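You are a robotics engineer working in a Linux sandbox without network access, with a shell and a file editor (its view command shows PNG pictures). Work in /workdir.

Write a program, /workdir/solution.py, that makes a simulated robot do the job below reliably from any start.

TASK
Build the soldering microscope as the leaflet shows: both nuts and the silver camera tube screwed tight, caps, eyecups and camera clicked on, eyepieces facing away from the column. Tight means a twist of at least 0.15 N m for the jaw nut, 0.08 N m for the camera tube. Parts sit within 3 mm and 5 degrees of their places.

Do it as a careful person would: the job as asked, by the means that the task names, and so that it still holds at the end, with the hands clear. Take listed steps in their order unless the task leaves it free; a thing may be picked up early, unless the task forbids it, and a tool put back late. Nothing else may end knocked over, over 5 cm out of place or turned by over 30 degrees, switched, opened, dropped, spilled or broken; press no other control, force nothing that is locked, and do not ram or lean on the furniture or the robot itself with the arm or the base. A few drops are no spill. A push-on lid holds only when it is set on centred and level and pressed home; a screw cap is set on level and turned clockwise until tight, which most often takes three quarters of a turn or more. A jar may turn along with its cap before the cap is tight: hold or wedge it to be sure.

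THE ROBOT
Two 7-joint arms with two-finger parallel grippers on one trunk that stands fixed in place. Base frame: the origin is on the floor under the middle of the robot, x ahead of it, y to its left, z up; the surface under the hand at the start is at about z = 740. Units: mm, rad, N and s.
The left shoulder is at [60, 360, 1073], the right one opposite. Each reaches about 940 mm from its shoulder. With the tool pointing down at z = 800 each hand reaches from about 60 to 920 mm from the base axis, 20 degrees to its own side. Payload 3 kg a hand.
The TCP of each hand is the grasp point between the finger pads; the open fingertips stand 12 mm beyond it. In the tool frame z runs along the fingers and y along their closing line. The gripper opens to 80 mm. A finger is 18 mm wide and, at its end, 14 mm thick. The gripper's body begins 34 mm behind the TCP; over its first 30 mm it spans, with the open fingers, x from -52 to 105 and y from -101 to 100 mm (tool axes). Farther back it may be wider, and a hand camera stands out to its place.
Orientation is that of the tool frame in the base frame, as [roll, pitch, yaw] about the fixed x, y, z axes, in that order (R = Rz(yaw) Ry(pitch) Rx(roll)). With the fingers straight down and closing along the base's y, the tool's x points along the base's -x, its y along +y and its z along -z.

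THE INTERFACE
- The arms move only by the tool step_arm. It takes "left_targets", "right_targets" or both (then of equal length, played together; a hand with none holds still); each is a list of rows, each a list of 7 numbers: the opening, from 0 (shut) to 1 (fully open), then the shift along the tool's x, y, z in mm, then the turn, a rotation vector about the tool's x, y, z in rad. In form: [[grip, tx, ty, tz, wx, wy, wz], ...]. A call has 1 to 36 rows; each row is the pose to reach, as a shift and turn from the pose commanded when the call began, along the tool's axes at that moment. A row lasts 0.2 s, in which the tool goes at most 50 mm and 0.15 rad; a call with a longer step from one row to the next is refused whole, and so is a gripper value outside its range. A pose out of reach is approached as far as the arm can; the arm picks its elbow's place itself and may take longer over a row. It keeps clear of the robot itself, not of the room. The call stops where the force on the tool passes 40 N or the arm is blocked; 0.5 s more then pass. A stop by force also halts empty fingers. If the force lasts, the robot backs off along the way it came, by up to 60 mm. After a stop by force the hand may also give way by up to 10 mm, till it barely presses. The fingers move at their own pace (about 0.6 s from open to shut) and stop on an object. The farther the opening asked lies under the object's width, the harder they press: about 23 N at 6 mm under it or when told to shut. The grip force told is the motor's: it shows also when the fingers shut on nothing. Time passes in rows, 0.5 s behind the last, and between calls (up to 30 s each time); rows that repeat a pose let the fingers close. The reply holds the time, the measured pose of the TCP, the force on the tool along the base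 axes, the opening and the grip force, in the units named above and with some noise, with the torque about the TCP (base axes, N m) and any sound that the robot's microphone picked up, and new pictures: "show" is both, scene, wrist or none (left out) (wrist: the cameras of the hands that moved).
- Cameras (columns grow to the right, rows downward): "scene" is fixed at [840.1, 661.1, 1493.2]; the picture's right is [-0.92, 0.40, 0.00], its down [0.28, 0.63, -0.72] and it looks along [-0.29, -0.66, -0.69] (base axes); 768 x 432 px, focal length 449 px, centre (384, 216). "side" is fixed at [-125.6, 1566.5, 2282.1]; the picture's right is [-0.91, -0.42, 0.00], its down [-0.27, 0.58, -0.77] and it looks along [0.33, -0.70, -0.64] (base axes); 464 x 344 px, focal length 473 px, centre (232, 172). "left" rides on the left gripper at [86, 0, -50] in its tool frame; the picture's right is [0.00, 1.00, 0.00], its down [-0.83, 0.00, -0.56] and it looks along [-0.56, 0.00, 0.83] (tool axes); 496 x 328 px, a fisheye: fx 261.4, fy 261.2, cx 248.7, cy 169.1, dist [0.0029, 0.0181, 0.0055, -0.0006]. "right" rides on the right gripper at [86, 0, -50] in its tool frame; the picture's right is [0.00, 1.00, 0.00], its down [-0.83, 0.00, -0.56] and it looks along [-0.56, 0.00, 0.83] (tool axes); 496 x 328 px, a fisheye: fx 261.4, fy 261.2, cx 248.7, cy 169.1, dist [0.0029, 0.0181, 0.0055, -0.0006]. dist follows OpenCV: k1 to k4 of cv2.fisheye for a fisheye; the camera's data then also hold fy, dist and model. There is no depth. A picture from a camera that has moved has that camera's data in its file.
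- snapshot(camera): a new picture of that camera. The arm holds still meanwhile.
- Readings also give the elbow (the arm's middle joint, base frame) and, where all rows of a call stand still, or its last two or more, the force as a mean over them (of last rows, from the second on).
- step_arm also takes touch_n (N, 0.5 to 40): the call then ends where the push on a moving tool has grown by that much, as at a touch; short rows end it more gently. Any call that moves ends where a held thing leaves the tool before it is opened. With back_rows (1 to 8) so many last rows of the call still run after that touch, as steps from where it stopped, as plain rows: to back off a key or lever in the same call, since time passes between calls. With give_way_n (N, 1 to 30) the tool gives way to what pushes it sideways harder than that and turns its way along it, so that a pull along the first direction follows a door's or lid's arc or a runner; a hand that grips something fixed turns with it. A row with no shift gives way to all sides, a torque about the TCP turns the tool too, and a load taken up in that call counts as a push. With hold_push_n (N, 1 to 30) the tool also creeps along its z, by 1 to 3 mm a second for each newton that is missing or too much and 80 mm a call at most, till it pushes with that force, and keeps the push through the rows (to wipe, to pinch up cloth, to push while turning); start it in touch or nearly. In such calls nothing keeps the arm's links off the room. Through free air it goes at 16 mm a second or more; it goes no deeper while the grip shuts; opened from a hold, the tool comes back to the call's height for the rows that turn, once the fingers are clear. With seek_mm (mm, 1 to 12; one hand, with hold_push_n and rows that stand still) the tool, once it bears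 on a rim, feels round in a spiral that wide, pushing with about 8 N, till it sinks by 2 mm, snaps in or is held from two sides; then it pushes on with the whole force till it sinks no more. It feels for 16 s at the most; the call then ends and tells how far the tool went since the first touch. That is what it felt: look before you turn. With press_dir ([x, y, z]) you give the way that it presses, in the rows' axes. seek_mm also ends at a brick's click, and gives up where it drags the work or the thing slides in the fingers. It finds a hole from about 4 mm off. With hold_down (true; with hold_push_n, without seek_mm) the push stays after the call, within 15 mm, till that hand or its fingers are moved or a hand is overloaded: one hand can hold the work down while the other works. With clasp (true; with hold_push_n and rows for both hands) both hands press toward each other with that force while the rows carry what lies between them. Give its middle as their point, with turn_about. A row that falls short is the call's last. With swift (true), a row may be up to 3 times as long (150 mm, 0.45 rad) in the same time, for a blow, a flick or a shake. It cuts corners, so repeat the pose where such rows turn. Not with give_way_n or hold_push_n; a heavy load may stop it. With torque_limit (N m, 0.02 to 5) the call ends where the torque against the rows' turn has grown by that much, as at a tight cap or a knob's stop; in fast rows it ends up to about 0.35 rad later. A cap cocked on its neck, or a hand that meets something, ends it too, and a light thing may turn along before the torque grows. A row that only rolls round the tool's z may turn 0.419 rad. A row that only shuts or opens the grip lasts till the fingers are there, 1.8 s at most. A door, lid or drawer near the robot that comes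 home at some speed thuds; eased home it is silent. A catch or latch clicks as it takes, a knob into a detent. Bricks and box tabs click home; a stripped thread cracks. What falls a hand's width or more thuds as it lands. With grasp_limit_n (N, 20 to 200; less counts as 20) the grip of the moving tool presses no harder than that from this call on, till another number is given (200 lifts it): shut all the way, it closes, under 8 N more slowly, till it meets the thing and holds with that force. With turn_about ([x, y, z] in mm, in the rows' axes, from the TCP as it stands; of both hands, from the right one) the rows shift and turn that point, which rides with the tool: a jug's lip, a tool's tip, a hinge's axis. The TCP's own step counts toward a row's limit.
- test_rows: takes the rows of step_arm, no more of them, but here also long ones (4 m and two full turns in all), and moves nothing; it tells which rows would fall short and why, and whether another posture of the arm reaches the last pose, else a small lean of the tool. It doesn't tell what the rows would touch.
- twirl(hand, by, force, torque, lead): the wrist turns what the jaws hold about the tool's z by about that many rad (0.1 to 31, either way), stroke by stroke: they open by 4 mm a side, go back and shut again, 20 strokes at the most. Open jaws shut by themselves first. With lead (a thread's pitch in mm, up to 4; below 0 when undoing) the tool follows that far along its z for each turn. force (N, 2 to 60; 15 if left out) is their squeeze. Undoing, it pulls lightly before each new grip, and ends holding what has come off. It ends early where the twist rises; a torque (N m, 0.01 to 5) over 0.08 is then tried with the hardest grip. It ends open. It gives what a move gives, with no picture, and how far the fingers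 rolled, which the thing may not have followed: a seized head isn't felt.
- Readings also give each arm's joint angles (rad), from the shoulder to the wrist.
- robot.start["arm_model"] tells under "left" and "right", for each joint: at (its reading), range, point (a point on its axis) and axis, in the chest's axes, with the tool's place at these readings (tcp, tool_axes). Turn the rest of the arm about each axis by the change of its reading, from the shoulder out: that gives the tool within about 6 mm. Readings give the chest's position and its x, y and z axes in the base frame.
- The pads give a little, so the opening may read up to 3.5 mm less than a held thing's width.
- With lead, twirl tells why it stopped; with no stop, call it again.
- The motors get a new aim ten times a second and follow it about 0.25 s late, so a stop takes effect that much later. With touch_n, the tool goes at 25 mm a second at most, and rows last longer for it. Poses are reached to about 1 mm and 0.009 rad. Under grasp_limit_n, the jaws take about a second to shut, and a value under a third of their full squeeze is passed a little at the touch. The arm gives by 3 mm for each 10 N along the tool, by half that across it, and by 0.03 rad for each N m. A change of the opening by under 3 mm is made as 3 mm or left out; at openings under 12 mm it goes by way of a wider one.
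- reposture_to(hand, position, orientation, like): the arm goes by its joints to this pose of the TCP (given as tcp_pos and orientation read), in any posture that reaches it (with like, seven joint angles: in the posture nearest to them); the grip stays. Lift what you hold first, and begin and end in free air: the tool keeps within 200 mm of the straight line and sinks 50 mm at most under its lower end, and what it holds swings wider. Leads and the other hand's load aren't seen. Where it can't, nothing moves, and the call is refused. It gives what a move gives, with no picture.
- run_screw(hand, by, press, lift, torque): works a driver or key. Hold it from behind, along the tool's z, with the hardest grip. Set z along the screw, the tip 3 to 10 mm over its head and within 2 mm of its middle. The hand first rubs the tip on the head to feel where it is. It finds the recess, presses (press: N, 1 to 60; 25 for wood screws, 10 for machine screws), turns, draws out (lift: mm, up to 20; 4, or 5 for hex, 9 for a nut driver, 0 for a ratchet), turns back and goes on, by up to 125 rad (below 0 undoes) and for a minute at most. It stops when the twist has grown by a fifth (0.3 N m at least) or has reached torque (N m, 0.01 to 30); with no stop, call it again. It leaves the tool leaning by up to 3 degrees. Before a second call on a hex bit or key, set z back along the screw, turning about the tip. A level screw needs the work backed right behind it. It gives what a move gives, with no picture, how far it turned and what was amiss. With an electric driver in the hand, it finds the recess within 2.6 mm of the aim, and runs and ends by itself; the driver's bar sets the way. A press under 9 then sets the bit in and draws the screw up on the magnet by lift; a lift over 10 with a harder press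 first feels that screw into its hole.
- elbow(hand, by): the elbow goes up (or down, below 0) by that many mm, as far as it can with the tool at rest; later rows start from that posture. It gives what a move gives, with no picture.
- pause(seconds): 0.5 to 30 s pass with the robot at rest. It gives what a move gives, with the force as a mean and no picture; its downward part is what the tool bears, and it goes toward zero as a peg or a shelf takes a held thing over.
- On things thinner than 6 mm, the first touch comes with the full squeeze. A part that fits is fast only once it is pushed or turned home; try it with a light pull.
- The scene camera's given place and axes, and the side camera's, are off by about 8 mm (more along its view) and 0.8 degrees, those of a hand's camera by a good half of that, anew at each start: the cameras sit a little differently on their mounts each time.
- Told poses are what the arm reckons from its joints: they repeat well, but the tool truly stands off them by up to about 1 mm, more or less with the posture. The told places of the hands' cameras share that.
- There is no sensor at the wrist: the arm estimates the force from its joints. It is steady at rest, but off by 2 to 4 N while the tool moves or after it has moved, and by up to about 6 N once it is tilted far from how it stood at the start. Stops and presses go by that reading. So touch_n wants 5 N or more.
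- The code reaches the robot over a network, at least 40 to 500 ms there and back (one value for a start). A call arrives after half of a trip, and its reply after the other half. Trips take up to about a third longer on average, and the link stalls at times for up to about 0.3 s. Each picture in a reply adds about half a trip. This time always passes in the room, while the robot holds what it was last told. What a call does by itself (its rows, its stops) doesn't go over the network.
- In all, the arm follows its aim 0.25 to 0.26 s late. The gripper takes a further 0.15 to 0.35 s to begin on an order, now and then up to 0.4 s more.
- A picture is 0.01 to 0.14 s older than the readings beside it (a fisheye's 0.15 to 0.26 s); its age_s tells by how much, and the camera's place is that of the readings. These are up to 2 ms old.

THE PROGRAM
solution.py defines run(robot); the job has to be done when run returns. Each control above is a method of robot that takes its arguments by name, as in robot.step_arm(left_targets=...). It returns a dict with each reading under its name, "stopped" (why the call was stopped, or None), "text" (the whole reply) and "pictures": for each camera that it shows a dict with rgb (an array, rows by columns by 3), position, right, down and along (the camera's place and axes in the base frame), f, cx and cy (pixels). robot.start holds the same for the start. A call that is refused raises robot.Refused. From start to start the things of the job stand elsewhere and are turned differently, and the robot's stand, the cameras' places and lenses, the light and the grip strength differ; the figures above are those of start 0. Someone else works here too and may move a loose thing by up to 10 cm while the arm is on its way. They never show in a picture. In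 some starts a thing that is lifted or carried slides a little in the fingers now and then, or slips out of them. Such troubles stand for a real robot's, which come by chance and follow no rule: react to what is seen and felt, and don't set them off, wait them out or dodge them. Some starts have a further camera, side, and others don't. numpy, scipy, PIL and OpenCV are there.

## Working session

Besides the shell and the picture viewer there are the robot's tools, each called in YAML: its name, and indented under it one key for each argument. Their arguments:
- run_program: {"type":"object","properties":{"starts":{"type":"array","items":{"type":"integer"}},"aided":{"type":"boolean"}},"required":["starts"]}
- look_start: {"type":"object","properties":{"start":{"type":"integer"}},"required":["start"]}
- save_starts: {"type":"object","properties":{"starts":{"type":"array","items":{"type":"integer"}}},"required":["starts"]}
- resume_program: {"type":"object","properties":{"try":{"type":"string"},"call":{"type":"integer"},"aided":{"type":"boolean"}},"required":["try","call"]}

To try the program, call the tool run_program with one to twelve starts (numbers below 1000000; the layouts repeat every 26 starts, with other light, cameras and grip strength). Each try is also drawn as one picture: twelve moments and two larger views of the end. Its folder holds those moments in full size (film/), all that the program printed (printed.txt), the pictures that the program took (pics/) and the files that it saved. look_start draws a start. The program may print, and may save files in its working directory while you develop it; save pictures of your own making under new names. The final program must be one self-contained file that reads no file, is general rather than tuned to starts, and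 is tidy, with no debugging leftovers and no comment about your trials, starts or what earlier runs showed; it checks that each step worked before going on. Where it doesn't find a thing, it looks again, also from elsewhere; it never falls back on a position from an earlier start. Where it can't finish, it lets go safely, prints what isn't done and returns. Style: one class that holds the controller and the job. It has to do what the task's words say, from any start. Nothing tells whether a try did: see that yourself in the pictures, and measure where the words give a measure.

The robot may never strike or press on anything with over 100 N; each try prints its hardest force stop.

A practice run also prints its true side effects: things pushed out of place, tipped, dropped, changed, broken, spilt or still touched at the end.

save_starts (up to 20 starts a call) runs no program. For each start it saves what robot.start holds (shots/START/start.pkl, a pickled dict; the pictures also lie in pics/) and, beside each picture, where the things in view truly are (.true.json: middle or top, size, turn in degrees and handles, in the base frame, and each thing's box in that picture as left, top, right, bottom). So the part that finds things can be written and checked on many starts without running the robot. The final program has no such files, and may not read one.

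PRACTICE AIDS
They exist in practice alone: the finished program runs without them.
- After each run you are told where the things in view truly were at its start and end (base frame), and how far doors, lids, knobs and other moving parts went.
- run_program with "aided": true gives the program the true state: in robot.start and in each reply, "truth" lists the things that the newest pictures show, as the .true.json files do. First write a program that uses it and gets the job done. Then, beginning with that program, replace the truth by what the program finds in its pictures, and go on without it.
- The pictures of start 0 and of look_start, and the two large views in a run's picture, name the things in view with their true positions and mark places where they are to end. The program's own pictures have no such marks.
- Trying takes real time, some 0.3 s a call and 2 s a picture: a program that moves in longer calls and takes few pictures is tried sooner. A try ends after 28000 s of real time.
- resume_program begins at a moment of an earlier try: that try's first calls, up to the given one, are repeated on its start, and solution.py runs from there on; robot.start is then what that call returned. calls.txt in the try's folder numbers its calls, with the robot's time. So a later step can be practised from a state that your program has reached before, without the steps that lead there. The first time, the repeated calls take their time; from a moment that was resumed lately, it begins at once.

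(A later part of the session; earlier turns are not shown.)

```bash
cd /workdir; cat dev/c0_head.py dev/c1_kin.py dev/c2_solid.py dev/c3_view.py dev/c4_hand.py
```

```text
"""Builds the soldering microscope with two arms, guided by the hand cameras."""

from types import SimpleNamespace

import cv2
import numpy as np
from scipy import ndimage
from scipy.spatial.transform import Rotation
from scipy.stats import qmc

PI = np.pi
DEG = PI / 180
TABLE_Z = 740.0
HANDS = ("left", "right")


# ---------------------------------------------------------------- poses

def pose(x=0.0, y=0.0, z=0.0, yaw=0.0, pitch=0.0, roll=0.0):
    """A 4 x 4 pose with R = Rz(yaw) Ry(pitch) Rx(roll)."""
    cy, sy, cp, sp = np.cos(yaw), np.sin(yaw), np.cos(pitch), np.sin(pitch)
    cr, sr = np.cos(roll), np.sin(roll)
    return np.array([[cy * cp, cy * sp * sr - sy * cr, cy * sp * cr + sy * sr, x],
                     [sy * cp, sy * sp * sr + cy * cr, sy * sp * cr - cy * sr, y],
                     [-sp, cp * sr, cp * cr, z],
                     [0.0, 0.0, 0.0, 1.0]])


def inverse(T):
    out = np.eye(4)
    out[:3, :3] = T[:3, :3].T
    out[:3, 3] = -T[:3, :3].T @ T[:3, 3]
    return out


def apply(T, points):
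    return np.asarray(points, float) @ T[:3, :3].T + T[:3, 3]


def from_twist(twist):
    """The pose for a shift and a rotation vector."""
    T = np.eye(4)
    T[:3, :3] = Rotation.from_rotvec(twist[3:]).as_matrix()
    T[:3, 3] = twist[:3]
    return T


def to_twist(T):
    return np.r_[T[:3, 3], Rotation.from_matrix(T[:3, :3]).as_rotvec()]


def shifted(T, shift):
    """The pose moved along the base axes."""
    out = T.copy()
    out[:3, 3] += shift
    return out


def unit(v):
    v = np.asarray(v, float)
    return v / (np.linalg.norm(v, axis=-1, keepdims=True) + 1e-12)


def dot(a, b):
    return (a * b).sum(-1)


def wrap(angle, period=2 * PI):
    return (angle + period / 2) % period - period / 2


def heading(T):
    return np.arctan2(T[1, 0], T[0, 0])


def angle_between(a, b):
    return np.arccos(np.clip(dot(unit(a), unit(b)), -1, 1))


TOOL_DOWN = pose(pitch=PI)


# ---------------------------------------------------------------- arm kinematics

def read_arm(model, chest):
    """The joint axes and the tool of one arm in the base frame."""
    tool = np.eye(4)
    u, _, vt = np.linalg.svd(np.array(model["tool_axes"], float).T)
    tool[:3, :3] = u @ vt
    tool[:3, 3] = np.add(model["tcp"], chest)
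    return SimpleNamespace(at=np.array(model["at"]), limits=np.array(model["range"]),
                           point=np.add(model["point"], chest), axis=unit(model["axis"]),
                           tool=tool)


def turn_matrices(axis, angles):
    K = np.cross(np.eye(3), axis)
    angles = np.asarray(angles)[..., None, None]
    return np.eye(3) + np.sin(angles) * K + (1 - np.cos(angles)) * (K @ K)


def rotate(R, v):
    return (R @ np.asarray(v)[..., None])[..., 0]


def turn_between(axis, a, b):
    """The angle about the axis that takes a to b."""
    return np.arctan2(np.cross(a, b) @ axis, dot(a, b) - (a @ axis) * (b @ axis))


def two_turns(first, second, a, b, sign):
    """Angles with turn(first) turn(second) a = b, or nan where there are none."""
    k = first @ second
    alpha = (k * (a @ second) - b @ first) / (k * k - 1)
    beta = (k * (b @ first) - a @ second) / (k * k - 1)
    square = (dot(a, a) - alpha ** 2 - beta ** 2 - 2 * alpha * beta * k) / (1 - k * k)
    gamma = sign * np.sqrt(np.where(square >= 0, square, np.nan))
    mid = alpha[:, None] * first + beta[:, None] * second + gamma[:, None] * np.cross(first, second)
    return turn_between(first, mid, b), turn_between(second, a, mid)


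def arm_postures(arm, T, step=0.03):
    """All joint angles that reach the tool pose, sampled along the last joint."""
    axis, shoulder, wrist = arm.axis, arm.point[0], arm.point[4]
    G = T @ inverse(arm.tool)
    a7 = np.arange(*arm.limits[6], step) - arm.at[6]
    back7 = turn_matrices(axis[6], -a7)
    R6 = G[:3, :3] @ back7
    wrist_now = apply(G, rotate(back7, wrist - arm.point[6]) + arm.point[6])
    u, v = wrist - arm.point[3], shoulder - arm.point[3]
    u, v = u - axis[3] * (u @ axis[3]), v - axis[3] * (v @ axis[3])
    cosine = (u @ u + v @ v - dot(wrist_now - shoulder, wrist_now - shoulder)) / (
        2 * np.linalg.norm(u) * np.linalg.norm(v))
    near = np.flatnonzero(abs(cosine) < 1)
    pick = np.tile(near, 4)
    signs = np.repeat([[1, 1], [1, -1], [-1, 1], [-1, -1]], len(near), axis=0)
    folded = turn_between(axis[3], u, v)
    a4 = folded - np.sign(folded) * np.arccos(cosine[pick])
    R4 = turn_matrices(axis[3], a4)
    before = rotate(R6[pick].transpose(0, 2, 1), shoulder - wrist_now[pick])
    after = rotate(R4.transpose(0, 2, 1), shoulder - arm.point[3]) + arm.point[3] - wrist
    a5, a6 = two_turns(axis[4], axis[5], before, after, signs[:, 0])
    R3 = R6[pick] @ (R4 @ turn_matrices(axis[4], a5) @ turn_matrices(axis[5], a6)).transpose(0, 2, 1)
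    a1, a2 = two_turns(axis[0], axis[1], np.tile(axis[2], (len(pick), 1)), R3 @ axis[2], signs[:, 1])
    rest = (turn_matrices(axis[0], a1) @ turn_matrices(axis[1], a2)).transpose(0, 2, 1) @ R3
    a3 = turn_between(axis[2], axis[1], rest @ axis[1])
    q = np.stack([a1, a2, a3, a4, a5, a6, a7[pick]], 1) + arm.at
    q = arm.limits.mean(1) + wrap(q - arm.limits.mean(1))
    return q[((q > arm.limits[:, 0]) & (q < arm.limits[:, 1])).all(1)]


def arm_links(arm, q):
    """Points and axes of the joints, and the tool poses, for rows of joint angles."""
    q = np.atleast_2d(q)
    R, t = np.tile(np.eye(3), (len(q), 1, 1)), np.zeros((len(q), 3))
    points, axes = [], []
    for j in range(7):
        points.append(R @ arm.point[j] + t)
        axes.append(R @ arm.axis[j])
        R = R @ turn_matrices(arm.axis[j], q[:, j] - arm.at[j])
        t = points[-1] - R @ arm.point[j]
    tools = np.tile(np.eye(4), (len(q), 1, 1))
    tools[:, :3, :3] = R @ arm.tool[:3, :3]
    tools[:, :3, 3] = R @ arm.tool[:3, 3] + t
    return np.stack(points, 1), np.stack(axes, 1), tools


# ---------------------------------------------------------------- solids

SOLID = np.dtype([("T", float, (4, 4)), ("half", float, 3), ("round", bool), ("bore", float, 2),
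                  ("round_bore", bool), ("colour", float, 3), ("vague", bool), ("drawn", bool)])

# Colours are relative to the bench top. Metal mirrors its surroundings, so its colour is vague.
COLOURS = {
    "bench": (1.0, 1.0, 1.0), "cream": (1.6, 1.52, 1.3), "white": (1.65, 1.6, 1.45),
    "black": (0.34, 0.33, 0.31), "foam": (0.52, 0.51, 0.49), "blue": (0.25, 0.45, 0.95),
    "cyan": (0.3, 0.95, 1.1), "green": (0.3, 0.7, 0.35), "red": (1.3, 0.25, 0.22),
    "glass": (0.42, 0.66, 0.85), "metal": (1.15, 1.15, 1.1), "unknown": (1.0, 1.0, 1.0),
}


def solid(colour, outer, z0, z1, at=None, bore=None, drawn=True):
    """A rod (outer is a radius) or a block (outer is two widths), perhaps with a bore."""
    s = np.zeros(1, SOLID)
    s["T"] = (np.eye(4) if at is None else at) @ pose(z=(z0 + z1) / 2)
    s["round"] = np.isscalar(outer)
    s["half"][0, :2] = outer if np.isscalar(outer) else np.divide(outer, 2)
    s["half"][0, 2] = (z1 - z0) / 2
    if bore is not None:
        s["round_bore"] = np.isscalar(bore)
        s["bore"] = bore if np.isscalar(bore) else np.divide(bore, 2)
    s["colour"] = COLOURS[colour]
    s["vague"] = colour in ("metal", "unknown")
    s["drawn"] = drawn
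    return s


def join(*shapes):
    return np.concatenate([np.zeros(0, SOLID), *shapes])


def placed(shape, T):
    out = shape.copy()
    out["T"] = T @ shape["T"]
    return out


def prism_span(o, d, half, is_round):
    """Where rays enter and leave endless upright prisms."""
    low, high = (-half - o) / d, (half - o) / d
    enter, leave = np.minimum(low, high).max(1), np.maximum(low, high).min(1)
    a, b = dot(d, d), dot(o, d)
    square = b * b - a * (dot(o, o) - half[:, 0] ** 2)
    root = np.where(square > 0, np.sqrt(abs(square)), -1e6)
    return np.where(is_round, (-b - root) / a, enter), np.where(is_round, (-b + root) / a, leave)


def cast(solids, origin, rays):
    """For each ray the distance, the solid, its surface normal and whether that is in a bore."""
    centre = solids["T"][:, :3, 3] - origin
    along = rays @ centre.T
    reach = dot(solids["half"], solids["half"])
    ray, which = np.nonzero((dot(centre, centre) - along ** 2 < reach) & (along > -np.sqrt(reach)))
    R = solids["T"][which, :3, :3]
    half, bore = solids["half"][which], solids["bore"][which]
    o = -np.einsum("nji,nj->ni", R, centre[which])
    d = np.einsum("nji,nj->ni", R, rays[ray]) + 1e-9
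    enter, leave = prism_span(o[:, :2], d[:, :2], half[:, :2], solids["round"][which])
    low, high = (-half[:, 2] - o[:, 2]) / d[:, 2], (half[:, 2] - o[:, 2]) / d[:, 2]
    on_end = np.minimum(low, high) > enter
    enter, leave = np.maximum(enter, np.minimum(low, high)), np.minimum(leave, np.maximum(low, high))
    bore_in, bore_out = prism_span(o[:, :2], d[:, :2], bore, solids["round_bore"][which])
    in_bore = (bore[:, 0] > 0) & (bore_in < enter) & (enter < bore_out)
    enter = np.where(in_bore, bore_out, enter)
    hits = np.flatnonzero((enter < leave) & (enter > 0))
    hits = hits[np.argsort(-enter[hits])]
    first = np.full(len(rays), -1)
    first[ray[hits]] = hits
    found, k = first >= 0, first[first >= 0]
    spot = o[k, :2] + d[k, :2] * enter[k, None]
    is_round = np.where(in_bore[k], solids["round_bore"][which[k]], solids["round"][which[k]])
    share = abs(spot) / np.where(in_bore[k, None], bore[k], half[k, :2])
    wall = np.where(is_round[:, None], unit(spot), np.sign(spot) * (share >= share[:, ::-1]))
    local = np.c_[np.where(in_bore[k, None], -wall, wall), np.zeros(len(k))]
    ends = on_end[k] & ~in_bore[k]
    local[ends] = -np.sign(d[k][ends, 2:]) * [0, 0, 1]
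    depth, index = np.full(len(rays), 1e5), np.full(len(rays), -1)
    normal, inside = np.zeros((len(rays), 3)), np.zeros(len(rays), bool)
    depth[found], index[found], inside[found] = enter[k], which[k], in_bore[k]
    normal[found] = np.einsum("nij,nj->ni", R[k], local)
    return depth, index, normal, inside


def shade(solids, origin, rays):
    """The expected colour along each ray, whether it is vague, and the distance."""
    depth, index, normal, inside = cast(solids, origin, rays)
    light = (0.7 + 0.3 * normal[:, 2]) * np.where(inside, 0.6, 1.0)
    return solids["colour"][index] * light[:, None], solids["vague"][index] | (index < 0), depth


def distances(solids, points):
    """The signed distance of each point from the nearest solid; bores count as filled."""
    points = np.asarray(points, float)
    best = np.full(points.shape[:-1], 1e3)
    low, high = points.reshape(-1, 3).min(0), points.reshape(-1, 3).max(0)
    centre = solids["T"][:, :3, 3]
    extent = np.einsum("nij,nj->ni", abs(solids["T"][:, :3, :3]), solids["half"])
    for s in solids[((centre - extent < high + 130) & (centre + extent > low - 130)).all(1)]:
        x, y, z = np.moveaxis(abs((points - s["T"][:3, 3]) @ s["T"][:3, :3]), -1, 0)
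        z = z - s["half"][2]
        if s["round"]:
            x, y = np.hypot(x, y) - s["half"][0], -1e3
        else:
            x, y = x - s["half"][0], y - s["half"][1]
        outside = np.sqrt(np.maximum(x, 0) ** 2 + np.maximum(y, 0) ** 2 + np.maximum(z, 0) ** 2)
        best = np.minimum(best, outside + np.minimum(np.maximum(np.maximum(x, y), z), 0))
    return best


def rim_points(half, is_round, spacing):
    """Points on the outline of a cross-section, scaled to unit size, and their tangents."""
    if is_round:
        count = max(10, int(2 * PI * half[0] / spacing))
        a = np.arange(count) * 2 * PI / count
        return np.c_[np.cos(a), np.sin(a)], np.c_[-np.sin(a), np.cos(a)]
    points, tangents = [], []
    for k in (0, 1):
        run = spread(half[k], spacing)
        for side in (-1, 1):
            points.append(np.roll(np.c_[run, np.full(len(run), side)], k, 1))
            tangents.append(np.tile(np.roll([1.0, 0.0], k), (len(run), 1)))
    return np.vstack(points), np.vstack(tangents)


def spread(half, spacing):
    count = int(np.clip(2 * half / spacing, 1, 30))
    return (np.arange(count) + 0.5) * 2 / count - 1


def edge_points(solids, eye, spacing):
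    """Points on the edges and outlines of solids as seen from the eye, and their tangents."""
    points, tangents, source = [], [], []
    for k, s in enumerate(solids):
        if not s["drawn"]:
            continue
        seen_from = apply(inverse(s["T"]), eye)
        sections = [(s["half"][:2], s["round"])]
        if s["bore"][0] > 0:
            sections.append((s["bore"], s["round_bore"]))
        for is_bore, (half, is_round) in enumerate(sections):
            rim, along = rim_points(half, is_round, spacing)
            ends = (-1, 1) if s["half"][2] > 0.3 else (np.sign(seen_from[2]),)
            spots = [np.c_[rim, np.full(len(rim), end)] for end in ends]
            ways = [np.c_[along, np.zeros(len(rim))] for _ in ends]
            corners = [(-1, -1), (-1, 1), (1, -1), (1, 1)]
            if is_round:
                off = np.arccos(min(1.0, half[0] / (np.hypot(*seen_from[:2]) + 1e-9)))
                a = np.arctan2(seen_from[1], seen_from[0]) + np.array([-off, off])
                corners = np.c_[np.cos(a), np.sin(a)]
            if not is_bore and s["half"][2] > 1.2:
                run = spread(s["half"][2], spacing)
                spots += [np.c_[np.tile(corner, (len(run), 1)), run] for corner in corners]
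                ways += [np.tile([0.0, 0.0, 1.0], (len(run), 1)) for _ in corners]
            spots = np.vstack(spots)
            points.append(apply(s["T"], spots * np.r_[half, s["half"][2]]))
            tangents.append(np.vstack(ways) @ s["T"][:3, :3].T)
            source.append(np.c_[spots, np.full(len(spots), k), np.full(len(spots), is_bore)])
    return np.vstack(points), np.vstack(tangents), np.vstack(source)


# ---------------------------------------------------------------- pictures

def camera_pose(picture):
    T = np.eye(4)
    u, _, vt = np.linalg.svd(np.array([picture["right"], picture["down"], picture["along"]], float).T)
    T[:3, :3], T[:3, 3] = u @ vt, picture["position"]
    return T


def make_view(picture, T, hand=None, blockers=None):
    """A picture with its camera's pose, and the solids that rode with that camera."""
    rgb = np.asarray(picture["rgb"], np.float32)
    return SimpleNamespace(
        image=cv2.GaussianBlur(rgb, (0, 0), 0.6), T=T, hand=hand,
        blockers=join() if blockers is None else blockers,
        focal=np.array([picture["f"], picture.get("fy", picture["f"])], float),
        centre=np.array([picture["cx"], picture["cy"]], float), lens=picture.get("dist"))


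def lens_gain(lens, angle):
    t = angle * angle
    return 1 + t * (lens[0] + t * (lens[1] + t * (lens[2] + t * lens[3])))


def project(view, points):
    """The pixels at which points of the base frame appear."""
    q = (points - view.T[:3, 3]) @ view.T[:3, :3]
    if view.lens is None:
        scale = 1 / np.maximum(q[..., 2], 1e-3)
    else:
        radius = np.hypot(q[..., 0], q[..., 1]) + 1e-9
        angle = np.minimum(np.arctan2(radius, q[..., 2]), 1.5)
        scale = angle * lens_gain(view.lens, angle) / radius
    return q[..., :2] * scale[..., None] * view.focal + view.centre


def pixel_rays(view, pixels):
    """The directions in the base frame along which pixels look."""
    flat = (pixels - view.centre) / view.focal
    if view.lens is None:
        return unit(np.concatenate([flat, np.ones_like(flat[..., :1])], -1)) @ view.T[:3, :3].T
    radius = np.linalg.norm(flat, axis=-1, keepdims=True) + 1e-9
    angle = radius
    for _ in range(5):
        angle = radius / lens_gain(view.lens, angle)
    return np.concatenate([flat / radius * np.sin(angle), np.cos(angle)], -1) @ view.T[:3, :3].T


def in_picture(view, pixels, margin=3):
    size = np.array(view.image.shape[1::-1])
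    return ((pixels > margin) & (pixels < size - 1 - margin)).all(-1)


def sample(image, pixels):
    flat = pixels.reshape(len(pixels), -1, 2).astype(np.float32)
    values = cv2.remap(image, flat, None, cv2.INTER_LINEAR, borderMode=cv2.BORDER_REPLICATE)
    return values.reshape(pixels.shape[:-1] + image.shape[2:])


def visible_edges(view, solids, others, pitch=3.5):
    """The edge points that the view should show clearly, with the colour step across each."""
    eye = view.T[:3, 3]
    spacing = pitch * np.linalg.norm(solids["T"][:, :3, 3].mean(0) - eye) / view.focal[0]
    points, tangents, source = edge_points(solids, eye, spacing)
    scene = join(solids, others, view.blockers)
    pixels = project(view, points)
    way = project(view, points + 0.2 * tangents) - pixels
    far = np.linalg.norm(points - eye, axis=1)
    keep = in_picture(view, pixels, 5) & (np.linalg.norm(way, axis=1) > 0.06 * view.focal[0] / far)
    keep[keep] = cast(scene, eye, unit(points[keep] - eye))[0] > far[keep] - 1.0
    points, pixels, far, source, tangents = points[keep], pixels[keep], far[keep], source[keep], tangents[keep]
    across = unit(way[keep])[:, ::-1] * [1, -1]
    probes = pixels[:, None] + across[:, None] * np.array([-2.6, -0.5, 0.5, 2.6])[:, None]
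    colour, vague, depth = shade(scene, eye, pixel_rays(view, probes.reshape(-1, 2)))
    colour, vague, depth = colour.reshape(-1, 4, 3), vague.reshape(-1, 4), depth.reshape(-1, 4)
    steps = np.linalg.norm(np.diff(colour, axis=1), axis=2)
    unsure = vague[:, 1] | vague[:, 2]
    jump = abs(depth[:, 1] - depth[:, 2]) > 4
    contrast = np.where(unsure & (jump | (steps[:, 1] > 0.05)), np.maximum(steps[:, 1], 0.3), steps[:, 1])
    trust = np.clip(contrast / 0.6, 0, 1) * np.clip(1.3 - steps[:, ::2].max(1) / (contrast + 1e-6), 0, 1)
    trust = np.where(jump & (contrast < 0.15), 0.12, trust)
    trust *= np.where(jump | (points[:, 2] > TABLE_Z + 1.5), 1.0, 0.3)
    keep = (trust > 0.1) & (depth.min(1) > far - 25)
    step = unit(colour[:, 2] - colour[:, 1]) * (steps[:, 1] > np.where(unsure, 0.9, 0.3))[:, None]
    return SimpleNamespace(points=points[keep], pixels=pixels[keep], across=across[keep],
                           tangents=tangents[keep], step=step[keep], trust=trust[keep], source=source[keep])


def edge_strength(change, level, step):
    """How clearly a change of colour shows an expected step (of any kind, if that is zero)."""
    size = np.where(step.any(-1), dot(change, step), 0.8 * np.sqrt(dot(change, change)))
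    return np.maximum(size, 0) / (0.05 * level + 3.0)


def find_edges(view, edges, reach):
    """Notes the three clearest colour steps across each edge point: their offsets and strengths."""
    offsets = np.arange(-reach - 1, reach + 1.1, 0.5)
    along = edges.across[:, ::-1] * [1, -1]
    line = edges.pixels[:, None] + edges.across[:, None] * offsets[:, None]
    profile = sum(sample(view.image, line + k * along[:, None]) for k in (-1.1, 0, 1.1)) / 3
    level = profile.mean((1, 2))[:, None]
    strength = edge_strength(profile[:, 2:] - profile[:, :-2], level, edges.step[:, None])
    strength = ndimage.gaussian_filter1d(strength, 0.8, axis=1)
    before, mid, after = strength[:, :-2], strength[:, 1:-1], strength[:, 2:]
    peaks = np.where((mid > before) & (mid >= after), mid, 0)
    spot = offsets[2:-2] + 0.25 * (before - after) / np.minimum(before - 2 * mid + after, -1e-9)
    top = np.argsort(-peaks, axis=1)[:, :3]
    edges.strength = np.take_along_axis(peaks, top, 1)
    edges.offset = np.where(edges.strength > 0, np.take_along_axis(spot, top, 1), 99.0)


def match_edges(view, edges, points, width):
    """Each point's miss in pixels, its weight, and its change for a shift of the point."""
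    pixels = project(view, points)
    slope = np.stack([dot(project(view, points + 0.1 * e) - pixels, edges.across) * 10
                      for e in np.eye(3)], 1)
    misses = edges.offset - dot(pixels - edges.pixels, edges.across)[:, None]
    clear = edges.strength ** 2 / (edges.strength ** 2 + 1)
    weights = clear * edges.strength / (edges.strength.max(1, keepdims=True) + 1e-6)
    weights = weights / (1 + (misses / width) ** 2) ** 2
    best = weights.argmax(1)[:, None]
    return (np.take_along_axis(misses, best, 1)[:, 0],
            np.take_along_axis(weights, best, 1)[:, 0] * edges.trust, slope)



# ---------------------------------------------------------------- the robot's body

def hand_solids(opening):
    """The fingers and the gripper's body in the tool frame."""
    parts = [solid("unknown", (40, 204), -64, -34)]
    for side in (-1, 1):
        parts += [solid("unknown", (18.5, 14.5), -8, 12, pose(0, side * (opening / 2 + 7.25))),
                  solid("unknown", (20, 19), -21, -8, pose(0, side * (opening / 2 + 12.5))),
                  solid("unknown", (22, 19), -34, -21, pose(0, side * (opening / 2 + 18)))]
    return join(*parts)


def surface_points(solids, spacing):
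    points = []
    for s in solids:
        runs = [np.linspace(-1, 1, int(np.ceil(2 * half / spacing)) + 1) for half in s["half"]]
        grid = np.stack(np.meshgrid(*runs), -1).reshape(-1, 3)
        grid = grid[abs(grid).max(1) > 0.999]
        if s["round"]:
            grid[:, :2] = unit(grid[:, :2]) * abs(grid[:, :2]).max(1, keepdims=True)
        points.append(apply(s["T"], grid * s["half"]))
    return np.vstack(points)


WRIST_POINTS = surface_points(join(
    solid("unknown", (62, 204), -105, -64), solid("unknown", (33, 36), -82, -45, pose(-36)),
    solid("unknown", (90, 32), -100, -46, pose(65)), solid("unknown", 50, -150, -105)), 22)


def hand_points(opening):
    """Points all over the gripper and its camera, the body's first and the fingers' second."""
    solids = hand_solids(opening)
    return np.vstack([WRIST_POINTS, surface_points(solids[:1], 15)]), surface_points(solids[1:], 9)


BALL_RADII = np.array([85, 80, 80, 75, 70, 55, 55, 65, 60, 75])


def arm_balls(arm, q):
    """The centres of balls that cover the links, from the upper arm down, and the tool poses."""
    points, axes, tools = arm_links(arm, q)
    shoulder, elbow, wrist = points[:, 0], points[:, 3], points[:, 4]
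    fore, flange = wrist - elbow, tools[:, :3, 3] - 160 * tools[:, :3, 2]
    centres = [(shoulder + elbow) / 2, elbow - 40 * axes[:, 3], elbow + 40 * axes[:, 3],
               elbow + 0.3 * fore, elbow + 0.6 * fore, wrist - 70 * axes[:, 5],
               wrist + 70 * axes[:, 5], wrist, flange - 70 * tools[:, :3, 2], flange]
    return np.stack(centres, 1), tools
```

```bash
cd /workdir; cat dev/c5_parts.py dev/c6_fit.py
```

```text
# ---------------------------------------------------------------- the kit

SIDES = (-1, 1)
EYE_TUBES = [pose(-47.5, 31 * side, 116, pitch=-35 * DEG) for side in SIDES]
FLIPPED = pose(roll=PI)

SHAPES = {
    "base": join(
        solid("cream", (240, 170), 0, 17),
        solid("cream", (44.2, 44.2), 17, 70, pose(85), (21.3, 21.3)),
        *[solid("metal", 2.8, 17, 27.7, pose(-25, 68 * side)) for side in SIDES]),
    "holder": join(
        solid("blue", (153.7, 51.7), 0, 11.9), solid("blue", (63.5, 22), 11.9, 17.8),
        *[join(solid("blue", (28, 34.7), 11.9, 19.8, pose(45.75 * side)),
               solid("blue", (38.6, 3.6), 11.9, 21.5, pose(40.45 * side, 19.15)),
               solid("blue", (38.6, 3.6), 11.9, 21.5, pose(40.45 * side, -19.15)),
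               solid("metal", 3.0, 19.8, 35.5, pose(47 * side)),
               solid("black", 3.2, 11.9, 12, pose(68 * side))) for side in SIDES]),
    "board": join(solid("green", (61.8, 33.9), 0, 1.7), solid("metal", (24, 34), 1.7, 4.1)),
    "tray": join(
        solid("cyan", (61.4, 59.6), 0, 3),
        *[solid("cyan", (5.3, 53.3), 3, 11.9, pose(19 * side)) for side in SIDES]),
    "jaw": join(
        solid("metal", (23.7, 33.9), 0, 10, pose(-0.2)),
        solid("metal", (10.8, 33.9), -0.5, 0, pose(15.85, 0, 6.6, pitch=39 * DEG)),
        solid("black", 3.3, 10, 10.1)),
    "nut": solid("black", 11.8, 0, 14, bore=3.0),
    "column": solid("metal", (20, 20), 0, 199.5),
    "block": solid("foam", (64, 64), 0, 35, bore=(24.5, 24.5)),
    "sleeve": solid("black", 18.1, 0, 70, bore=14.4),
    "arm": join(
        solid("cream", (40.2, 40.2), 0, 58, bore=(22, 22)),
        solid("cream", (35.5, 35.7), 0.5, 43.5, pose(-37.85)),
        solid("cream", (25, 31.8), 0, 14.6, pose(-68.1)),
        solid("cream", 35.1, 0, 15.9, pose(-110), 27.1),
        *[solid("black", 13.6, 22, 36, pose(-39, 0, 28, roll=side * PI / 2)) for side in SIDES]),
    "cap": solid("black", (27.6, 27.6), 0, 16),
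    "ring": join(solid("white", 26.1, 0, 26.2, bore=21.2), solid("white", 29.55, 26.2, 37, bore=21.2)),
    "lens": join(
        solid("black", 20.1, 0, 18.2), solid("black", 25.8, 18.2, 29, bore=16.15),
        solid("red", 25.85, 21.3, 24.4, bore=25.0)),
    "head": join(
        solid("black", 15.5, 0, 22, drawn=False), solid("cream", 28.0, 22, 66.5),
        solid("black", 28.3, 36, 52), solid("cream", (61.8, 50), 63, 95.8, pose(5.9)),
        solid("metal", 8.9, 95.8, 97.9, pose(19.1)),
        *[join(solid("black", 14.8, -22.2, 0, tube, 12.8), solid("cream", 17.1, -49, -22.2, tube))
          for tube in EYE_TUBES]),
    "stand": solid("foam", 42.0, 0, 24, bore=18.0),
    "tube": join(
        solid("metal", 13.4, 0, 34.1), solid("black", 9.25, -0.2, 0),
        solid("black", 8.7, 34.1, 36.2), solid("black", 4.5, 36.2, 40.9)),
    "camera": join(
        solid("black", 17.0, 0, 8.2, drawn=False), solid("red", 21.85, 8.2, 35.2),
        solid("red", 19.9, 35.2, 37.3), solid("black", 15.9, 37.3, 37.5)),
    "eyepiece": join(
        solid("metal", 11.2, 0, 19.2), solid("black", 14.55, 19.2, 40),
        solid("black", 11.85, 40, 46.8), solid("glass", 8.8, 46.8, 47)),
    "cup": join(solid("black", 16.0, 0, 13.6, bore=12.6), solid("black", 17.95, 13.6, 16.6, bore=15.4)),
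    "leaflet": solid("white", (2, 420), 0, 297, pose(1, pitch=27 * DEG)),
}


def part(count, turns, rest=np.eye(4), rack=None, alike=1):
    """How many there are, in how many turns it is the same (0 if round), how it lies ready on the
    bench and on what, and in how many turns it might be mistaken for itself."""
    return SimpleNamespace(count=count, turns=turns, rest=rest, rack=rack, alike=alike)


KIT = {
    "base": part(1, 1, alike=2), "leaflet": part(1, 1, alike=2), "holder": part(1, 2),
    "arm": part(1, 1), "head": part(1, 1, pose(z=4), "stand"), "column": part(1, 4, pose(z=5), "block"),
    "board": part(1, 2, pose(z=12), "tray", 4), "ring": part(1, 0), "lens": part(1, 0),
    "camera": part(1, 0), "sleeve": part(1, 0), "eyepiece": part(2, 0), "cup": part(2, 0),
    "cap": part(1, 4), "nut": part(2, 0), "jaw": part(2, 1, alike=4),
    "tube": part(1, 0, pose(-17, 0, 13.4, pitch=PI / 2), alike=2),
}


def ready_shape(kind):
    """A part as it lies ready on the bench, with its rack."""
    entry = KIT[kind]
    return join(placed(SHAPES[kind], entry.rest), *([SHAPES[entry.rack]] if entry.rack else []))

FULLY_OPEN = 80.0
BENCH = solid("bench", (3000, 3000), TABLE_Z - 100, TABLE_Z, drawn=False)
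UNSEEN_ROOM = join(BENCH, solid("unknown", (1500, 3000), TABLE_Z, 985, pose(950), drawn=False),
                   solid("unknown", (3000, 100), TABLE_Z, 2000, pose(0, -590), drawn=False))


def solids_of(thing):
    return placed(SHAPES[thing.kind], thing.T)


# ---------------------------------------------------------------- fitting shapes to pictures

VIEW_DOUBT = np.array([0.2, 0.2, 0.2, 0.0006, 0.0006, 0.0006])
MOUNT_DOUBT = np.array([6.0, 6.0, 6.0, 0.012, 0.012, 0.012])
TRIAL_MOVES = np.vstack([np.zeros(6), qmc.Halton(6, seed=0).random(1500) * 4 - 2])


def guess(shape, T, doubt, axes=None):
    """A shape at a pose, with the doubt of each shift and turn along some axes (else level ones)."""
    return SimpleNamespace(shape=shape, T=T, start=T, doubt=np.array(doubt, float), move=np.zeros(6),
                           axes=pose(*T[:3, 3]) if axes is None else axes, support=0.0, seen=0.0)


def level_doubt(shift, turn, height=0.5, tilt=1e-4):
    return [shift, shift, height, tilt, tilt, turn]


def twist_slopes(frame, points, slope):
    """How the misses change with a small shift and turn of the points in a frame."""
    local = slope @ frame[:3, :3]
    return np.c_[local, np.cross(apply(inverse(frame), points), local)]


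def set_move(item, move):
    item.move = move
    item.T = item.axes @ from_twist(move) @ inverse(item.axes) @ item.start


def sightings(item, views, scene, reach):
    """The item's edge points in each view that shows it, searched so many pixels to each side."""
    found = []
    for k, view in enumerate(views):
        solids = placed(item.shape, item.T)
        centres = solids["T"][:, :3, 3]
        margin = np.linalg.norm(solids["half"], axis=1) / np.linalg.norm(centres - view.T[:3, 3], axis=1)
        if in_picture(view, project(view, centres), -margin[:, None] * view.focal[0]).any():
            edges = visible_edges(view, solids, scene)
            if len(edges.points) >= 5:
                find_edges(view, edges, reach)
                found.append((k, edges, apply(inverse(item.T), edges.points)))
    return found


def coarse_fit(item, views, scene):
    """Tries moves all over the item's range of doubt and keeps the best."""
    radius = np.linalg.norm(apply(inverse(item.axes) @ item.T, item.shape["T"][:, :3, 3]), axis=1).max() + 15
    span = np.linalg.norm(item.doubt[:3]) + radius * np.linalg.norm(item.doubt[3:])
    nearest = min(np.linalg.norm(view.T[:3, 3] - item.T[:3, 3]) for view in views)
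    reach = int(np.clip(2 * span * views[0].focal[0] / nearest, 4, 26))
    moves, scores = TRIAL_MOVES * item.doubt, np.zeros(len(TRIAL_MOVES))
    for k, edges, _ in sightings(item, views, scene, reach):
        some = slice(None, None, 1 + len(edges.points) // 150)
        slopes = twist_slopes(item.axes, edges.points, match_edges(views[k], edges, edges.points, 1.0)[2])
        misses = edges.offset[some] - (moves @ slopes[some].T)[..., None]
        clear = edges.strength[some] ** 2 / (edges.strength[some] ** 2 + 1)
        agreement = (clear / (1 + (misses / (1 + reach / 14)) ** 2)).max(2)
        scores += agreement @ edges.trust[some] * some.step
    set_move(item, moves[np.argmax(scores * (1 - 0.008 * dot(TRIAL_MOVES, TRIAL_MOVES)))])


def fine_fit(items, views, scene, widths=(2.0, 0.9), calibrate=False):
    """Moves the items till their edges lie on those in the views, and notes how well they do.

    Each view may be a little off. When calibrating, so may each camera's mount: these errors
    are returned.
    """
    doubt = np.concatenate([np.tile(MOUNT_DOUBT if calibrate else VIEW_DOUBT, 2),
                            np.tile(VIEW_DOUBT, len(views)), *[item.doubt for item in items]])
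    state = np.zeros((2 + len(views) + len(items), 6))
    state[2 + len(views):] = [item.move for item in items]
    moved = [SimpleNamespace(**vars(view)) for view in views]
    for width in widths:
        seen = [sightings(item, moved, join(scene, *[placed(o.shape, o.T) for o in items if o is not item]),
                          int(2 * width + 1)) for item in items]
        for _ in range(4):
            normal, pull = np.diag(doubt ** -2), -state.ravel() / doubt ** 2
            for i, item in enumerate(items):
                total, item.seen = 0.0, 0.0
                for k, edges, own in seen[i]:
                    points = apply(item.T, own)
                    miss, weight, slope = match_edges(moved[k], edges, points, width)
                    by_camera = -twist_slopes(moved[k].T, points, slope)
                    J = np.c_[by_camera, by_camera, twist_slopes(item.axes, points, slope)]
                    blocks = np.array([HANDS.index(views[k].hand), 2 + k, 2 + len(views) + i])
                    at = (6 * blocks[:, None] + np.arange(6)).ravel()
                    normal[np.ix_(at, at)] += J.T @ (J * weight[:, None]) / width ** 2
                    pull[at] += J.T @ (weight * miss) / width ** 2
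                    total, item.seen = total + weight.sum(), item.seen + edges.trust.sum()
                item.support = total / (item.seen + 3)
            spread_left = np.linalg.inv(normal)
            state += (spread_left @ pull).reshape(-1, 6)
            for k, view in enumerate(views):
                moved[k].T = view.T @ from_twist(state[HANDS.index(view.hand)] + state[2 + k])
            for i, item in enumerate(items, 2 + len(views)):
                set_move(item, state[i].copy())
                item.error = np.sqrt(np.diag(spread_left)[6 * i:6 * i + 6])
    return dict(zip(HANDS, state[:2]))


def fit(shape, T, doubt, views, scene, axes=None):
    item = guess(shape, T, doubt, axes)
    coarse_fit(item, views, scene)
    fine_fit([item], views, scene)
    return item
```

```bash
cd /workdir; cat dev/c7_search.py dev/c8_plan.py dev/j1_core.py dev/j2_see.py
```

```text
# ---------------------------------------------------------------- searching the bench

def bench_grid(bounds, cell):
    x, y = np.meshgrid(np.arange(*bounds[:2], cell), np.arange(*bounds[2:], cell), indexing="ij")
    return np.stack([x, y, np.full(x.shape, TABLE_Z)], -1).astype(np.float32)


def search_image(view):
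    """The picture's logarithm, with a fourth layer that is 1 where the hand is not in the way."""
    if not hasattr(view, "layers"):
        rows, columns = view.image.shape[:2]
        pixels = np.stack(np.meshgrid(np.arange(2, columns, 4), np.arange(2, rows, 4)), -1)
        free = cast(view.blockers, view.T[:3, 3], pixel_rays(view, pixels.reshape(-1, 2)))[1] < 0
        free = ndimage.binary_erosion(free.reshape(pixels.shape[:2]), iterations=3, border_value=1)
        view.layers = np.dstack([cv2.GaussianBlur(np.log(view.image + 25), (0, 0), 0.9),
                                 cv2.resize(free.astype(np.float32), (columns, rows))])
    return view.layers


def edge_map(views, grid):
    """Over a level grid, the edges that the views agree on: complex numbers at twice their angle."""
    total, count = np.zeros(grid.shape[:2], np.complex64), np.zeros(grid.shape[:2], np.float32)
    for view in views:
        near = np.linalg.norm(grid[..., :2] - view.T[:2, 3], axis=-1) < 1.3 * (view.T[2, 3] - TABLE_Z)
        if near.any():
            part = np.ix_(near.any(1), near.any(0))
            pixels = project(view, grid[part])
            flat = sample(search_image(view), pixels)
            seen = near[part] & in_picture(view, pixels, 5) & (flat[..., 3] > 0.9)
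            slope = cv2.Sobel(flat, -1, 0, 1)[..., :3] + 1j * cv2.Sobel(flat, -1, 1, 0)[..., :3]
            total[part] += seen * (slope ** 2).sum(-1) / ((abs(slope) ** 2).sum(-1) + 0.35)
            count[part] += seen
    return total / (count + 0.7)


def outline(shape):
    """The level edges that a shape on the bench shows from all round: points, angles and weights."""
    found = []
    for bearing in np.arange(0.3, 2 * PI, PI / 3):
        camera = pose(0, 0, TABLE_Z, bearing, -0.5) @ pose(z=470, roll=PI)
        blank = {"rgb": np.zeros((500, 500, 3)), "f": 330, "cx": 250, "cy": 250}
        found.append(visible_edges(make_view(blank, camera), placed(shape, pose(z=TABLE_Z)), BENCH, 2.0))
    points, tangents, trust = (np.concatenate([getattr(e, name) for e in found])
                               for name in ("points", "tangents", "trust"))
    heights = np.round((points[:, 2] - TABLE_Z) / 4).astype(int).clip(0)
    trust = trust * (abs(tangents[:, 2]) < 0.6) * (heights < 55)
    shares = np.bincount(heights, trust) / trust.sum()
    keep = (trust > 0) & np.isin(heights, np.argsort(-shares)[:6]) & (shares[heights] > 0.03)
    normals = np.arctan2(tangents[:, 1], tangents[:, 0]) + PI / 2
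    return points[keep, :2], 4 * heights[keep], normals[keep], trust[keep] / trust[keep].sum()


def likely_poses(shape, turns, views, bounds, maps, count, scene):
    """The free places on the bench where the edges in the views look most like the shape's."""
    points, heights, normals, weights = outline(shape)
    middle = (points.min(0) + points.max(0)) / 2
    radius = np.linalg.norm(points - middle, axis=1).max()
    cell = 2.5 if radius < 50 else 5.0
    grid, half = bench_grid(bounds, cell), int(radius / cell) + 2
    for height in set(heights):
        if (height, cell) not in maps:
            maps[height, cell] = edge_map(views, grid + np.float32([0, 0, height]))
    steps = int(np.ceil(2 * PI / turns * radius / (1.6 * cell))) if turns else 1
    best, best_yaw = np.zeros(grid.shape[:2]), np.zeros(grid.shape[:2])
    for yaw in np.arange(steps) * 2 * PI / max(turns, 1) / steps:
        cells = np.round((points - middle) @ pose(yaw=yaw)[:2, :2].T / cell).astype(int) + half
        score = 0
        for height in set(heights):
            kernel, level = np.zeros((2 * half + 1,) * 2, np.complex64), heights == height
            np.add.at(kernel, tuple(cells[level].T), weights[level] * np.exp(2j * (normals[level] + yaw)))
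            for part in (np.real, np.imag):
                score = score + cv2.filter2D(part(maps[height, cell]), -1, part(kernel),
                                             borderType=cv2.BORDER_CONSTANT)
        best_yaw[score > best], best = yaw, np.maximum(best, score)
    best *= distances(scene, grid + [0, 0, 8]) > 6
    peaks = np.argwhere((best == ndimage.maximum_filter(best, int(radius / cell) + 3)) & (best > 0.08))
    peaks = sorted(map(tuple, peaks), key=lambda peak: -best[peak])[:count]
    return [pose(*grid[peak], best_yaw[peak]) @ pose(*-middle) for peak in peaks if best[peak] > 0.45 * best.max()]


def best_views(views, point, count):
    """The views that have a point nearest and in sight."""
    def remoteness(view):
        pixel = project(view, point)[None]
        hidden = not in_picture(view, pixel[0], 10) or sample(search_image(view), pixel)[0, 3] < 0.5
        return np.linalg.norm(point - view.T[:3, 3]) + 1000 * hidden
    return sorted(views, key=remoteness)[:count]


def bench_corner(views):
    """The pose of the bench's near right corner, from the two long straight edges that meet there."""
    grid = bench_grid((120, 1000, -850, 500), 2.5)
    edges = edge_map(views, grid)
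    lines = []
    for yaw in np.arange(-10, 10.1, 0.5) * DEG:
        spot = np.round(apply(pose(yaw=-yaw), grid)[..., :2] / 2.5).astype(int) + 600
        along = np.real(edges * np.exp(-2j * yaw))
        near = np.bincount(spot[..., 0].ravel(), (along * (grid[..., 0] < 600)).ravel())
        ahead = (spot[..., 0] > near.argmax()) & (grid[..., 1] < -440)
        right = np.bincount(spot[..., 1].ravel(), (-along * ahead).ravel())
        near, right = (ndimage.gaussian_filter1d(sums, 1.0) for sums in (near, right))
        lines.append((near.max() + right.max(), yaw, near.argmax(), right.argmax()))
    _, yaw, x, y = max(lines)
    return pose(yaw=yaw) @ pose(2.5 * (x - 600), 2.5 * (y - 600), TABLE_Z)


# ---------------------------------------------------------------- postures

def posture_costs(arm, Q):
    """How awkward postures are: near a joint's stop, stretched, or with the elbow out or down."""
    points, axes, _ = arm_links(arm, Q)
    room = np.minimum(Q - arm.limits[:, 0], arm.limits[:, 1] - Q)
    return (12 * (np.maximum(0.45 - room, 0) ** 2).sum(1) + 6 * np.maximum(1.15 - Q[:, 3], 0) ** 2
            + 2 * axes[:, 3, 2] ** 2 + 0.05 * (Q[:, [2, 4]] ** 2).sum(1)
            + 3 * (points[:, 3, 2] < points[:, 4, 2] - 150))


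def link_clearance(arm, Q, scene):
    """The least gap between the links and the scene or the arm's own pedestal, and the tool poses."""
    centres, tools = arm_balls(arm, Q)
    gaps = (distances(scene, centres) - BALL_RADII).min(1)
    own = (distances(arm.pedestal, centres[:, 5:]) - BALL_RADII[5:]).min(1)
    return np.minimum(gaps, own + 15), tools


def carried_clearance(points, tools, scene):
    """The least gap between the scene and points that ride with the tool, for each tool pose."""
    return distances(scene, points @ tools[:, :3, :3].transpose(0, 2, 1) + tools[:, None, :3, 3]).min(1)


def straight_legs(arm, start, end):
    """Postures that split a joint move so that the tool keeps near a straight line on each leg."""
    share = np.linspace(0, 1, 9)[:, None]
    path = arm_links(arm, start + share * (end - start))[2][:, :3, 3]
    bulge = np.linalg.norm(path - path[0] - share * (path[-1] - path[0]), axis=1).max()
    if bulge < 130 and path[:, 2].min() > min(path[0, 2], path[-1, 2]) - 30:
        return [end]
    middle = (start + end) / 2
    return straight_legs(arm, start, middle) + straight_legs(arm, middle, end)


def aimed_tool(mount, eye, bearing, slant):
    """The tool pose that has its camera at the eye, looking along a bearing at a slant from below."""
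    camera = pose(*eye, bearing) @ pose(pitch=-slant) @ pose(yaw=PI / 2, roll=PI)
    return camera @ inverse(mount)


def parking_pose(arm):
    return pose(400, arm.point[0][1] + 40 * arm.side - (60 if arm.side < 0 else 0) * arm.side, 1200) @ TOOL_DOWN


# Places of a hand camera over the left half of the bench: x, y, bearing and slant in degrees.
OVERVIEW = [(300, 330, 0, 0), (290, 90, 0, 5), (480, 60, -30, 5), (470, 200, -80, 12),
            (660, 90, 15, 28), (640, 330, 0, 28), (640, 260, 85, 15), (430, 290, 45, 18)]


# ---------------------------------------------------------------- the controller and the job

class MicroscopeBuilder:
    """Drives the two arms and builds the microscope. A step that goes wrong raises RuntimeError."""

    def __init__(self, robot):
        self.robot = robot
        self.now = dict(robot.start)
        self.arms, self.aim, self.opening, self.mount = {}, {}, {}, {}
        for hand in HANDS:
            arm = read_arm(robot.start["arm_model"][hand], robot.start["chest position"])
            arm.pedestal = solid("unknown", 90, 600, 1170, pose(*arm.point[0][:2]))
            arm.side = np.sign(arm.point[0][1])
            self.arms[hand] = arm
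            self.aim[hand] = self.tool(hand)
            self.opening[hand] = FULLY_OPEN
            self.mount[hand] = inverse(self.tool(hand)) @ camera_pose(robot.start["pictures"][hand])
        self.held = dict.fromkeys(HANDS)
        self.bench_colour = {}
        self.things = []
        self.room = UNSEEN_ROOM

    # ------------------------------------------------------------ readings and plain moves

    def call(self, control, **options):
        reply = getattr(self.robot, control)(**options)
        self.now.update(reply)
        return reply

    def tool(self, hand):
        return pose(*self.now[hand + "_tcp_pos"], *self.now[hand + "_orientation"][::-1])

    def joints(self, hand):
        return np.array(self.now[hand + "_joint angles"], float)

    def glide(self, hand, goal=None, opening=None, step=40.0, rest=0, **options):
        """Moves the tool on a straight line by so many mm a row. Tells whether it got there."""
        goal = self.aim[hand] if goal is None else goal
        if opening is not None:
            self.opening[hand] = float(np.clip(opening, 0, FULLY_OPEN))
        while True:
            way = to_twist(inverse(self.aim[hand]) @ goal)
            count = max(1, int(np.ceil(max(np.linalg.norm(way[:3]) / step, np.linalg.norm(way[3:]) / 0.12))))
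            shares = np.minimum(np.arange(1, count + rest + 1) / count, 1)[:36]
            rows = [[self.opening[hand] / FULLY_OPEN, *(way * share).tolist()] for share in shares]
            reply = self.call("step_arm", **{hand + "_targets": rows}, **options)
            self.aim[hand] = self.aim[hand] @ from_twist(way * shares[-1])
            if reply["stopped"] or "out of reach" in reply["text"] or "hold_push_n" in options:
                self.aim[hand] = self.tool(hand)
                return not reply["stopped"] and "out of reach" not in reply["text"]
            if count + rest <= 36:
                return True

    def look(self, hand, goal=None):
        """Moves there and takes a picture with that hand's camera."""
        self.glide(hand, goal, rest=2, show="wrist")
        picture = self.now["pictures"].get(hand) or self.call("snapshot", camera=hand)["pictures"][hand]
        tool = self.tool(hand)
        view = make_view(picture, tool @ self.mount[hand], hand,
                         placed(hand_solids(self.now[hand + "_grip_width"]), tool))
        view.tool = tool
        return view

    # ------------------------------------------------------------ moves through the room

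    def scene(self, *without):
        """The solids of the room and of all things that are not in a hand."""
        skip = [*without, *self.held.values()]
        return join(self.room, *[solids_of(t) for t in self.things if not any(t is s for s in skip)])

    def other_arm(self, hand):
        other = HANDS[hand == "left"]
        centres = arm_balls(self.arms[other], self.joints(other))[0][0]
        return join(self.arms[other].pedestal, solid("unknown", 115, -110, 15, self.tool(other)),
                    *[solid("unknown", 0.9 * r, -r, r, pose(*c)) for c, r in zip(centres, BALL_RADII)])

    def riding_points(self, hand):
        """Points on the hand and on what it holds, in the tool frame."""
        points = list(hand_points(self.now[hand + "_grip_width"]))
        if self.held[hand]:
            points.append(apply(self.held[hand].in_hand, surface_points(SHAPES[self.held[hand].kind], 14)))
        return np.vstack(points)

    def posture(self, hand, T, scene, near=None, pull=0.03):
        """The cost and the joint angles of the best posture at a tool pose."""
        arm = self.arms[hand]
        Q = arm_postures(arm, T)
        if not len(Q):
            return np.inf, None
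        near = self.joints(hand) if near is None else near
        costs = posture_costs(arm, Q) + pull * ((Q - near) ** 2).sum(1)
        best = np.argsort(costs)[:60]
        gaps = link_clearance(arm, Q[best], scene)[0]
        costs = np.where(gaps > 5, costs[best] + (np.maximum(55 - gaps, 0) / 30) ** 2, np.inf)
        return costs.min(), Q[best[costs.argmin()]]

    def lifted_postures(self, hand, q, scene):
        """The posture itself, and ones like it with the tool higher up and drawn in."""
        arm = self.arms[hand]
        T, found = arm_links(arm, q)[2][0], [q]
        inward = np.r_[unit(arm.point[0][:2] - T[:2, 3]), 0]
        for height in (960, 1060, 1150, 1250):
            for draw in (0, 50, 120) if height > T[2, 3] + 30 else ():
                cost, lifted = self.posture(
                    hand, shifted(T, inward * draw + [0, 0, height - T[2, 3]]), scene, q, 1.0)
                if cost < 5:
                    found.append(lifted)
                    break
        return found

    def route(self, hand, goal):
        """Postures by which the arm gets to the goal posture, clear of everything."""
        arm, points = self.arms[hand], self.riding_points(hand)
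        scene = join(self.scene(), self.other_arm(hand))
        gaps = {}

        def gap(a, b):
            key = a.tobytes() + b.tobytes()
            if key not in gaps:
                Q = np.linspace(a, b, 3 + int(abs(b - a).max() / 0.05))
                links, tools = link_clearance(arm, Q, scene)
                along = np.minimum(links, carried_clearance(points, tools, join(scene, arm.pedestal)))
                slack = np.minimum(along[0] + 0.25 * np.linalg.norm(tools[:, :3, 3] - tools[0, :3, 3], axis=1),
                                   along[-1] + 0.25 * np.linalg.norm(tools[:, :3, 3] - tools[-1, :3, 3], axis=1))
                gaps[key] = (along - np.minimum(slack - 3, 30)).min()
            return gaps[key]

        start = self.joints(hand)
        if gap(start, goal) >= 0:
            return [goal]
        home = self.posture(hand, parking_pose(arm), scene)[1]
        ways = [[start, up, *middle, down, goal] for up in self.lifted_postures(hand, start, scene)
                for down in self.lifted_postures(hand, goal, scene)
                for middle in ([[]] if home is None else [[], [home]])]
        ways.sort(key=lambda way: np.linalg.norm(np.diff(way, axis=0), axis=1).sum())
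        for allowance in (0, 8, 16):
            for way in ways:
                legs = [(a, b) for a, b in zip(way, way[1:]) if a is not b]
                if all(gap(a, b) >= -allowance for a, b in legs):
                    return [b for _, b in legs]
        raise RuntimeError(f"no clear way for the {hand} arm")

    def travel(self, hand, T, q=None):
        """Takes the tool to a pose in free air, round whatever is in the way."""
        arm = self.arms[hand]
        if q is None:
            cost, q = self.posture(hand, T, join(self.scene(), self.other_arm(hand)))
            if cost == np.inf:
                raise RuntimeError(f"the {hand} arm cannot reach there")
        for via in self.route(hand, q):
            for leg in straight_legs(arm, self.joints(hand), via):
                end = T if leg is q else arm_links(arm, leg)[2][0]
                angles = Rotation.from_matrix(end[:3, :3]).as_euler("xyz")
                try:
                    reply = self.call("reposture_to", hand=hand, position=end[:3, 3].tolist(),
                                      orientation=angles.tolist(), like=leg.tolist())
                except self.robot.Refused as refusal:
                    raise RuntimeError(f"the {hand} arm's move was refused: {refusal}") from refusal
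                self.aim[hand] = self.tool(hand) if reply["stopped"] else end
                if reply["stopped"]:
                    raise RuntimeError(f"the {hand} arm was stopped: {reply['stopped']}")

    def park(self, hand):
        T = parking_pose(self.arms[hand])
        if np.linalg.norm(self.tool(hand)[:3, 3] - T[:3, 3]) > 20:
            self.travel(hand, T)

    # ------------------------------------------------------------ looking

    def look_from(self, hand, point, bearing, slant, distance):
        """A picture of a point from the nearest clear place in that direction, if there is one."""
        scene, points = join(self.scene(), self.other_arm(hand)), self.riding_points(hand)
        back = -apply(pose(yaw=bearing, pitch=-slant), [0, 0, -1.0])
        for further in range(0, 240, 30):
            T = aimed_tool(self.mount[hand], point + back * (distance + further), bearing, slant)
            if carried_clearance(points, T[None], join(scene, self.arms[hand].pedestal))[0] > 30:
                cost, q = self.posture(hand, T, scene)
                if cost < 2.5:
                    self.travel(hand, T, q)
                    return [self.look(hand)]
        return []

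    def overview(self, hand):
        """Pictures from high up that cover this arm's half of the bench."""
        side, views = self.arms[hand].side, []
        for x, y, bearing, slant in OVERVIEW:
            self.travel(hand, aimed_tool(self.mount[hand], (x, y * side, 1130), bearing * side * DEG, slant * DEG))
            views.append(self.look(hand))
        return views
```

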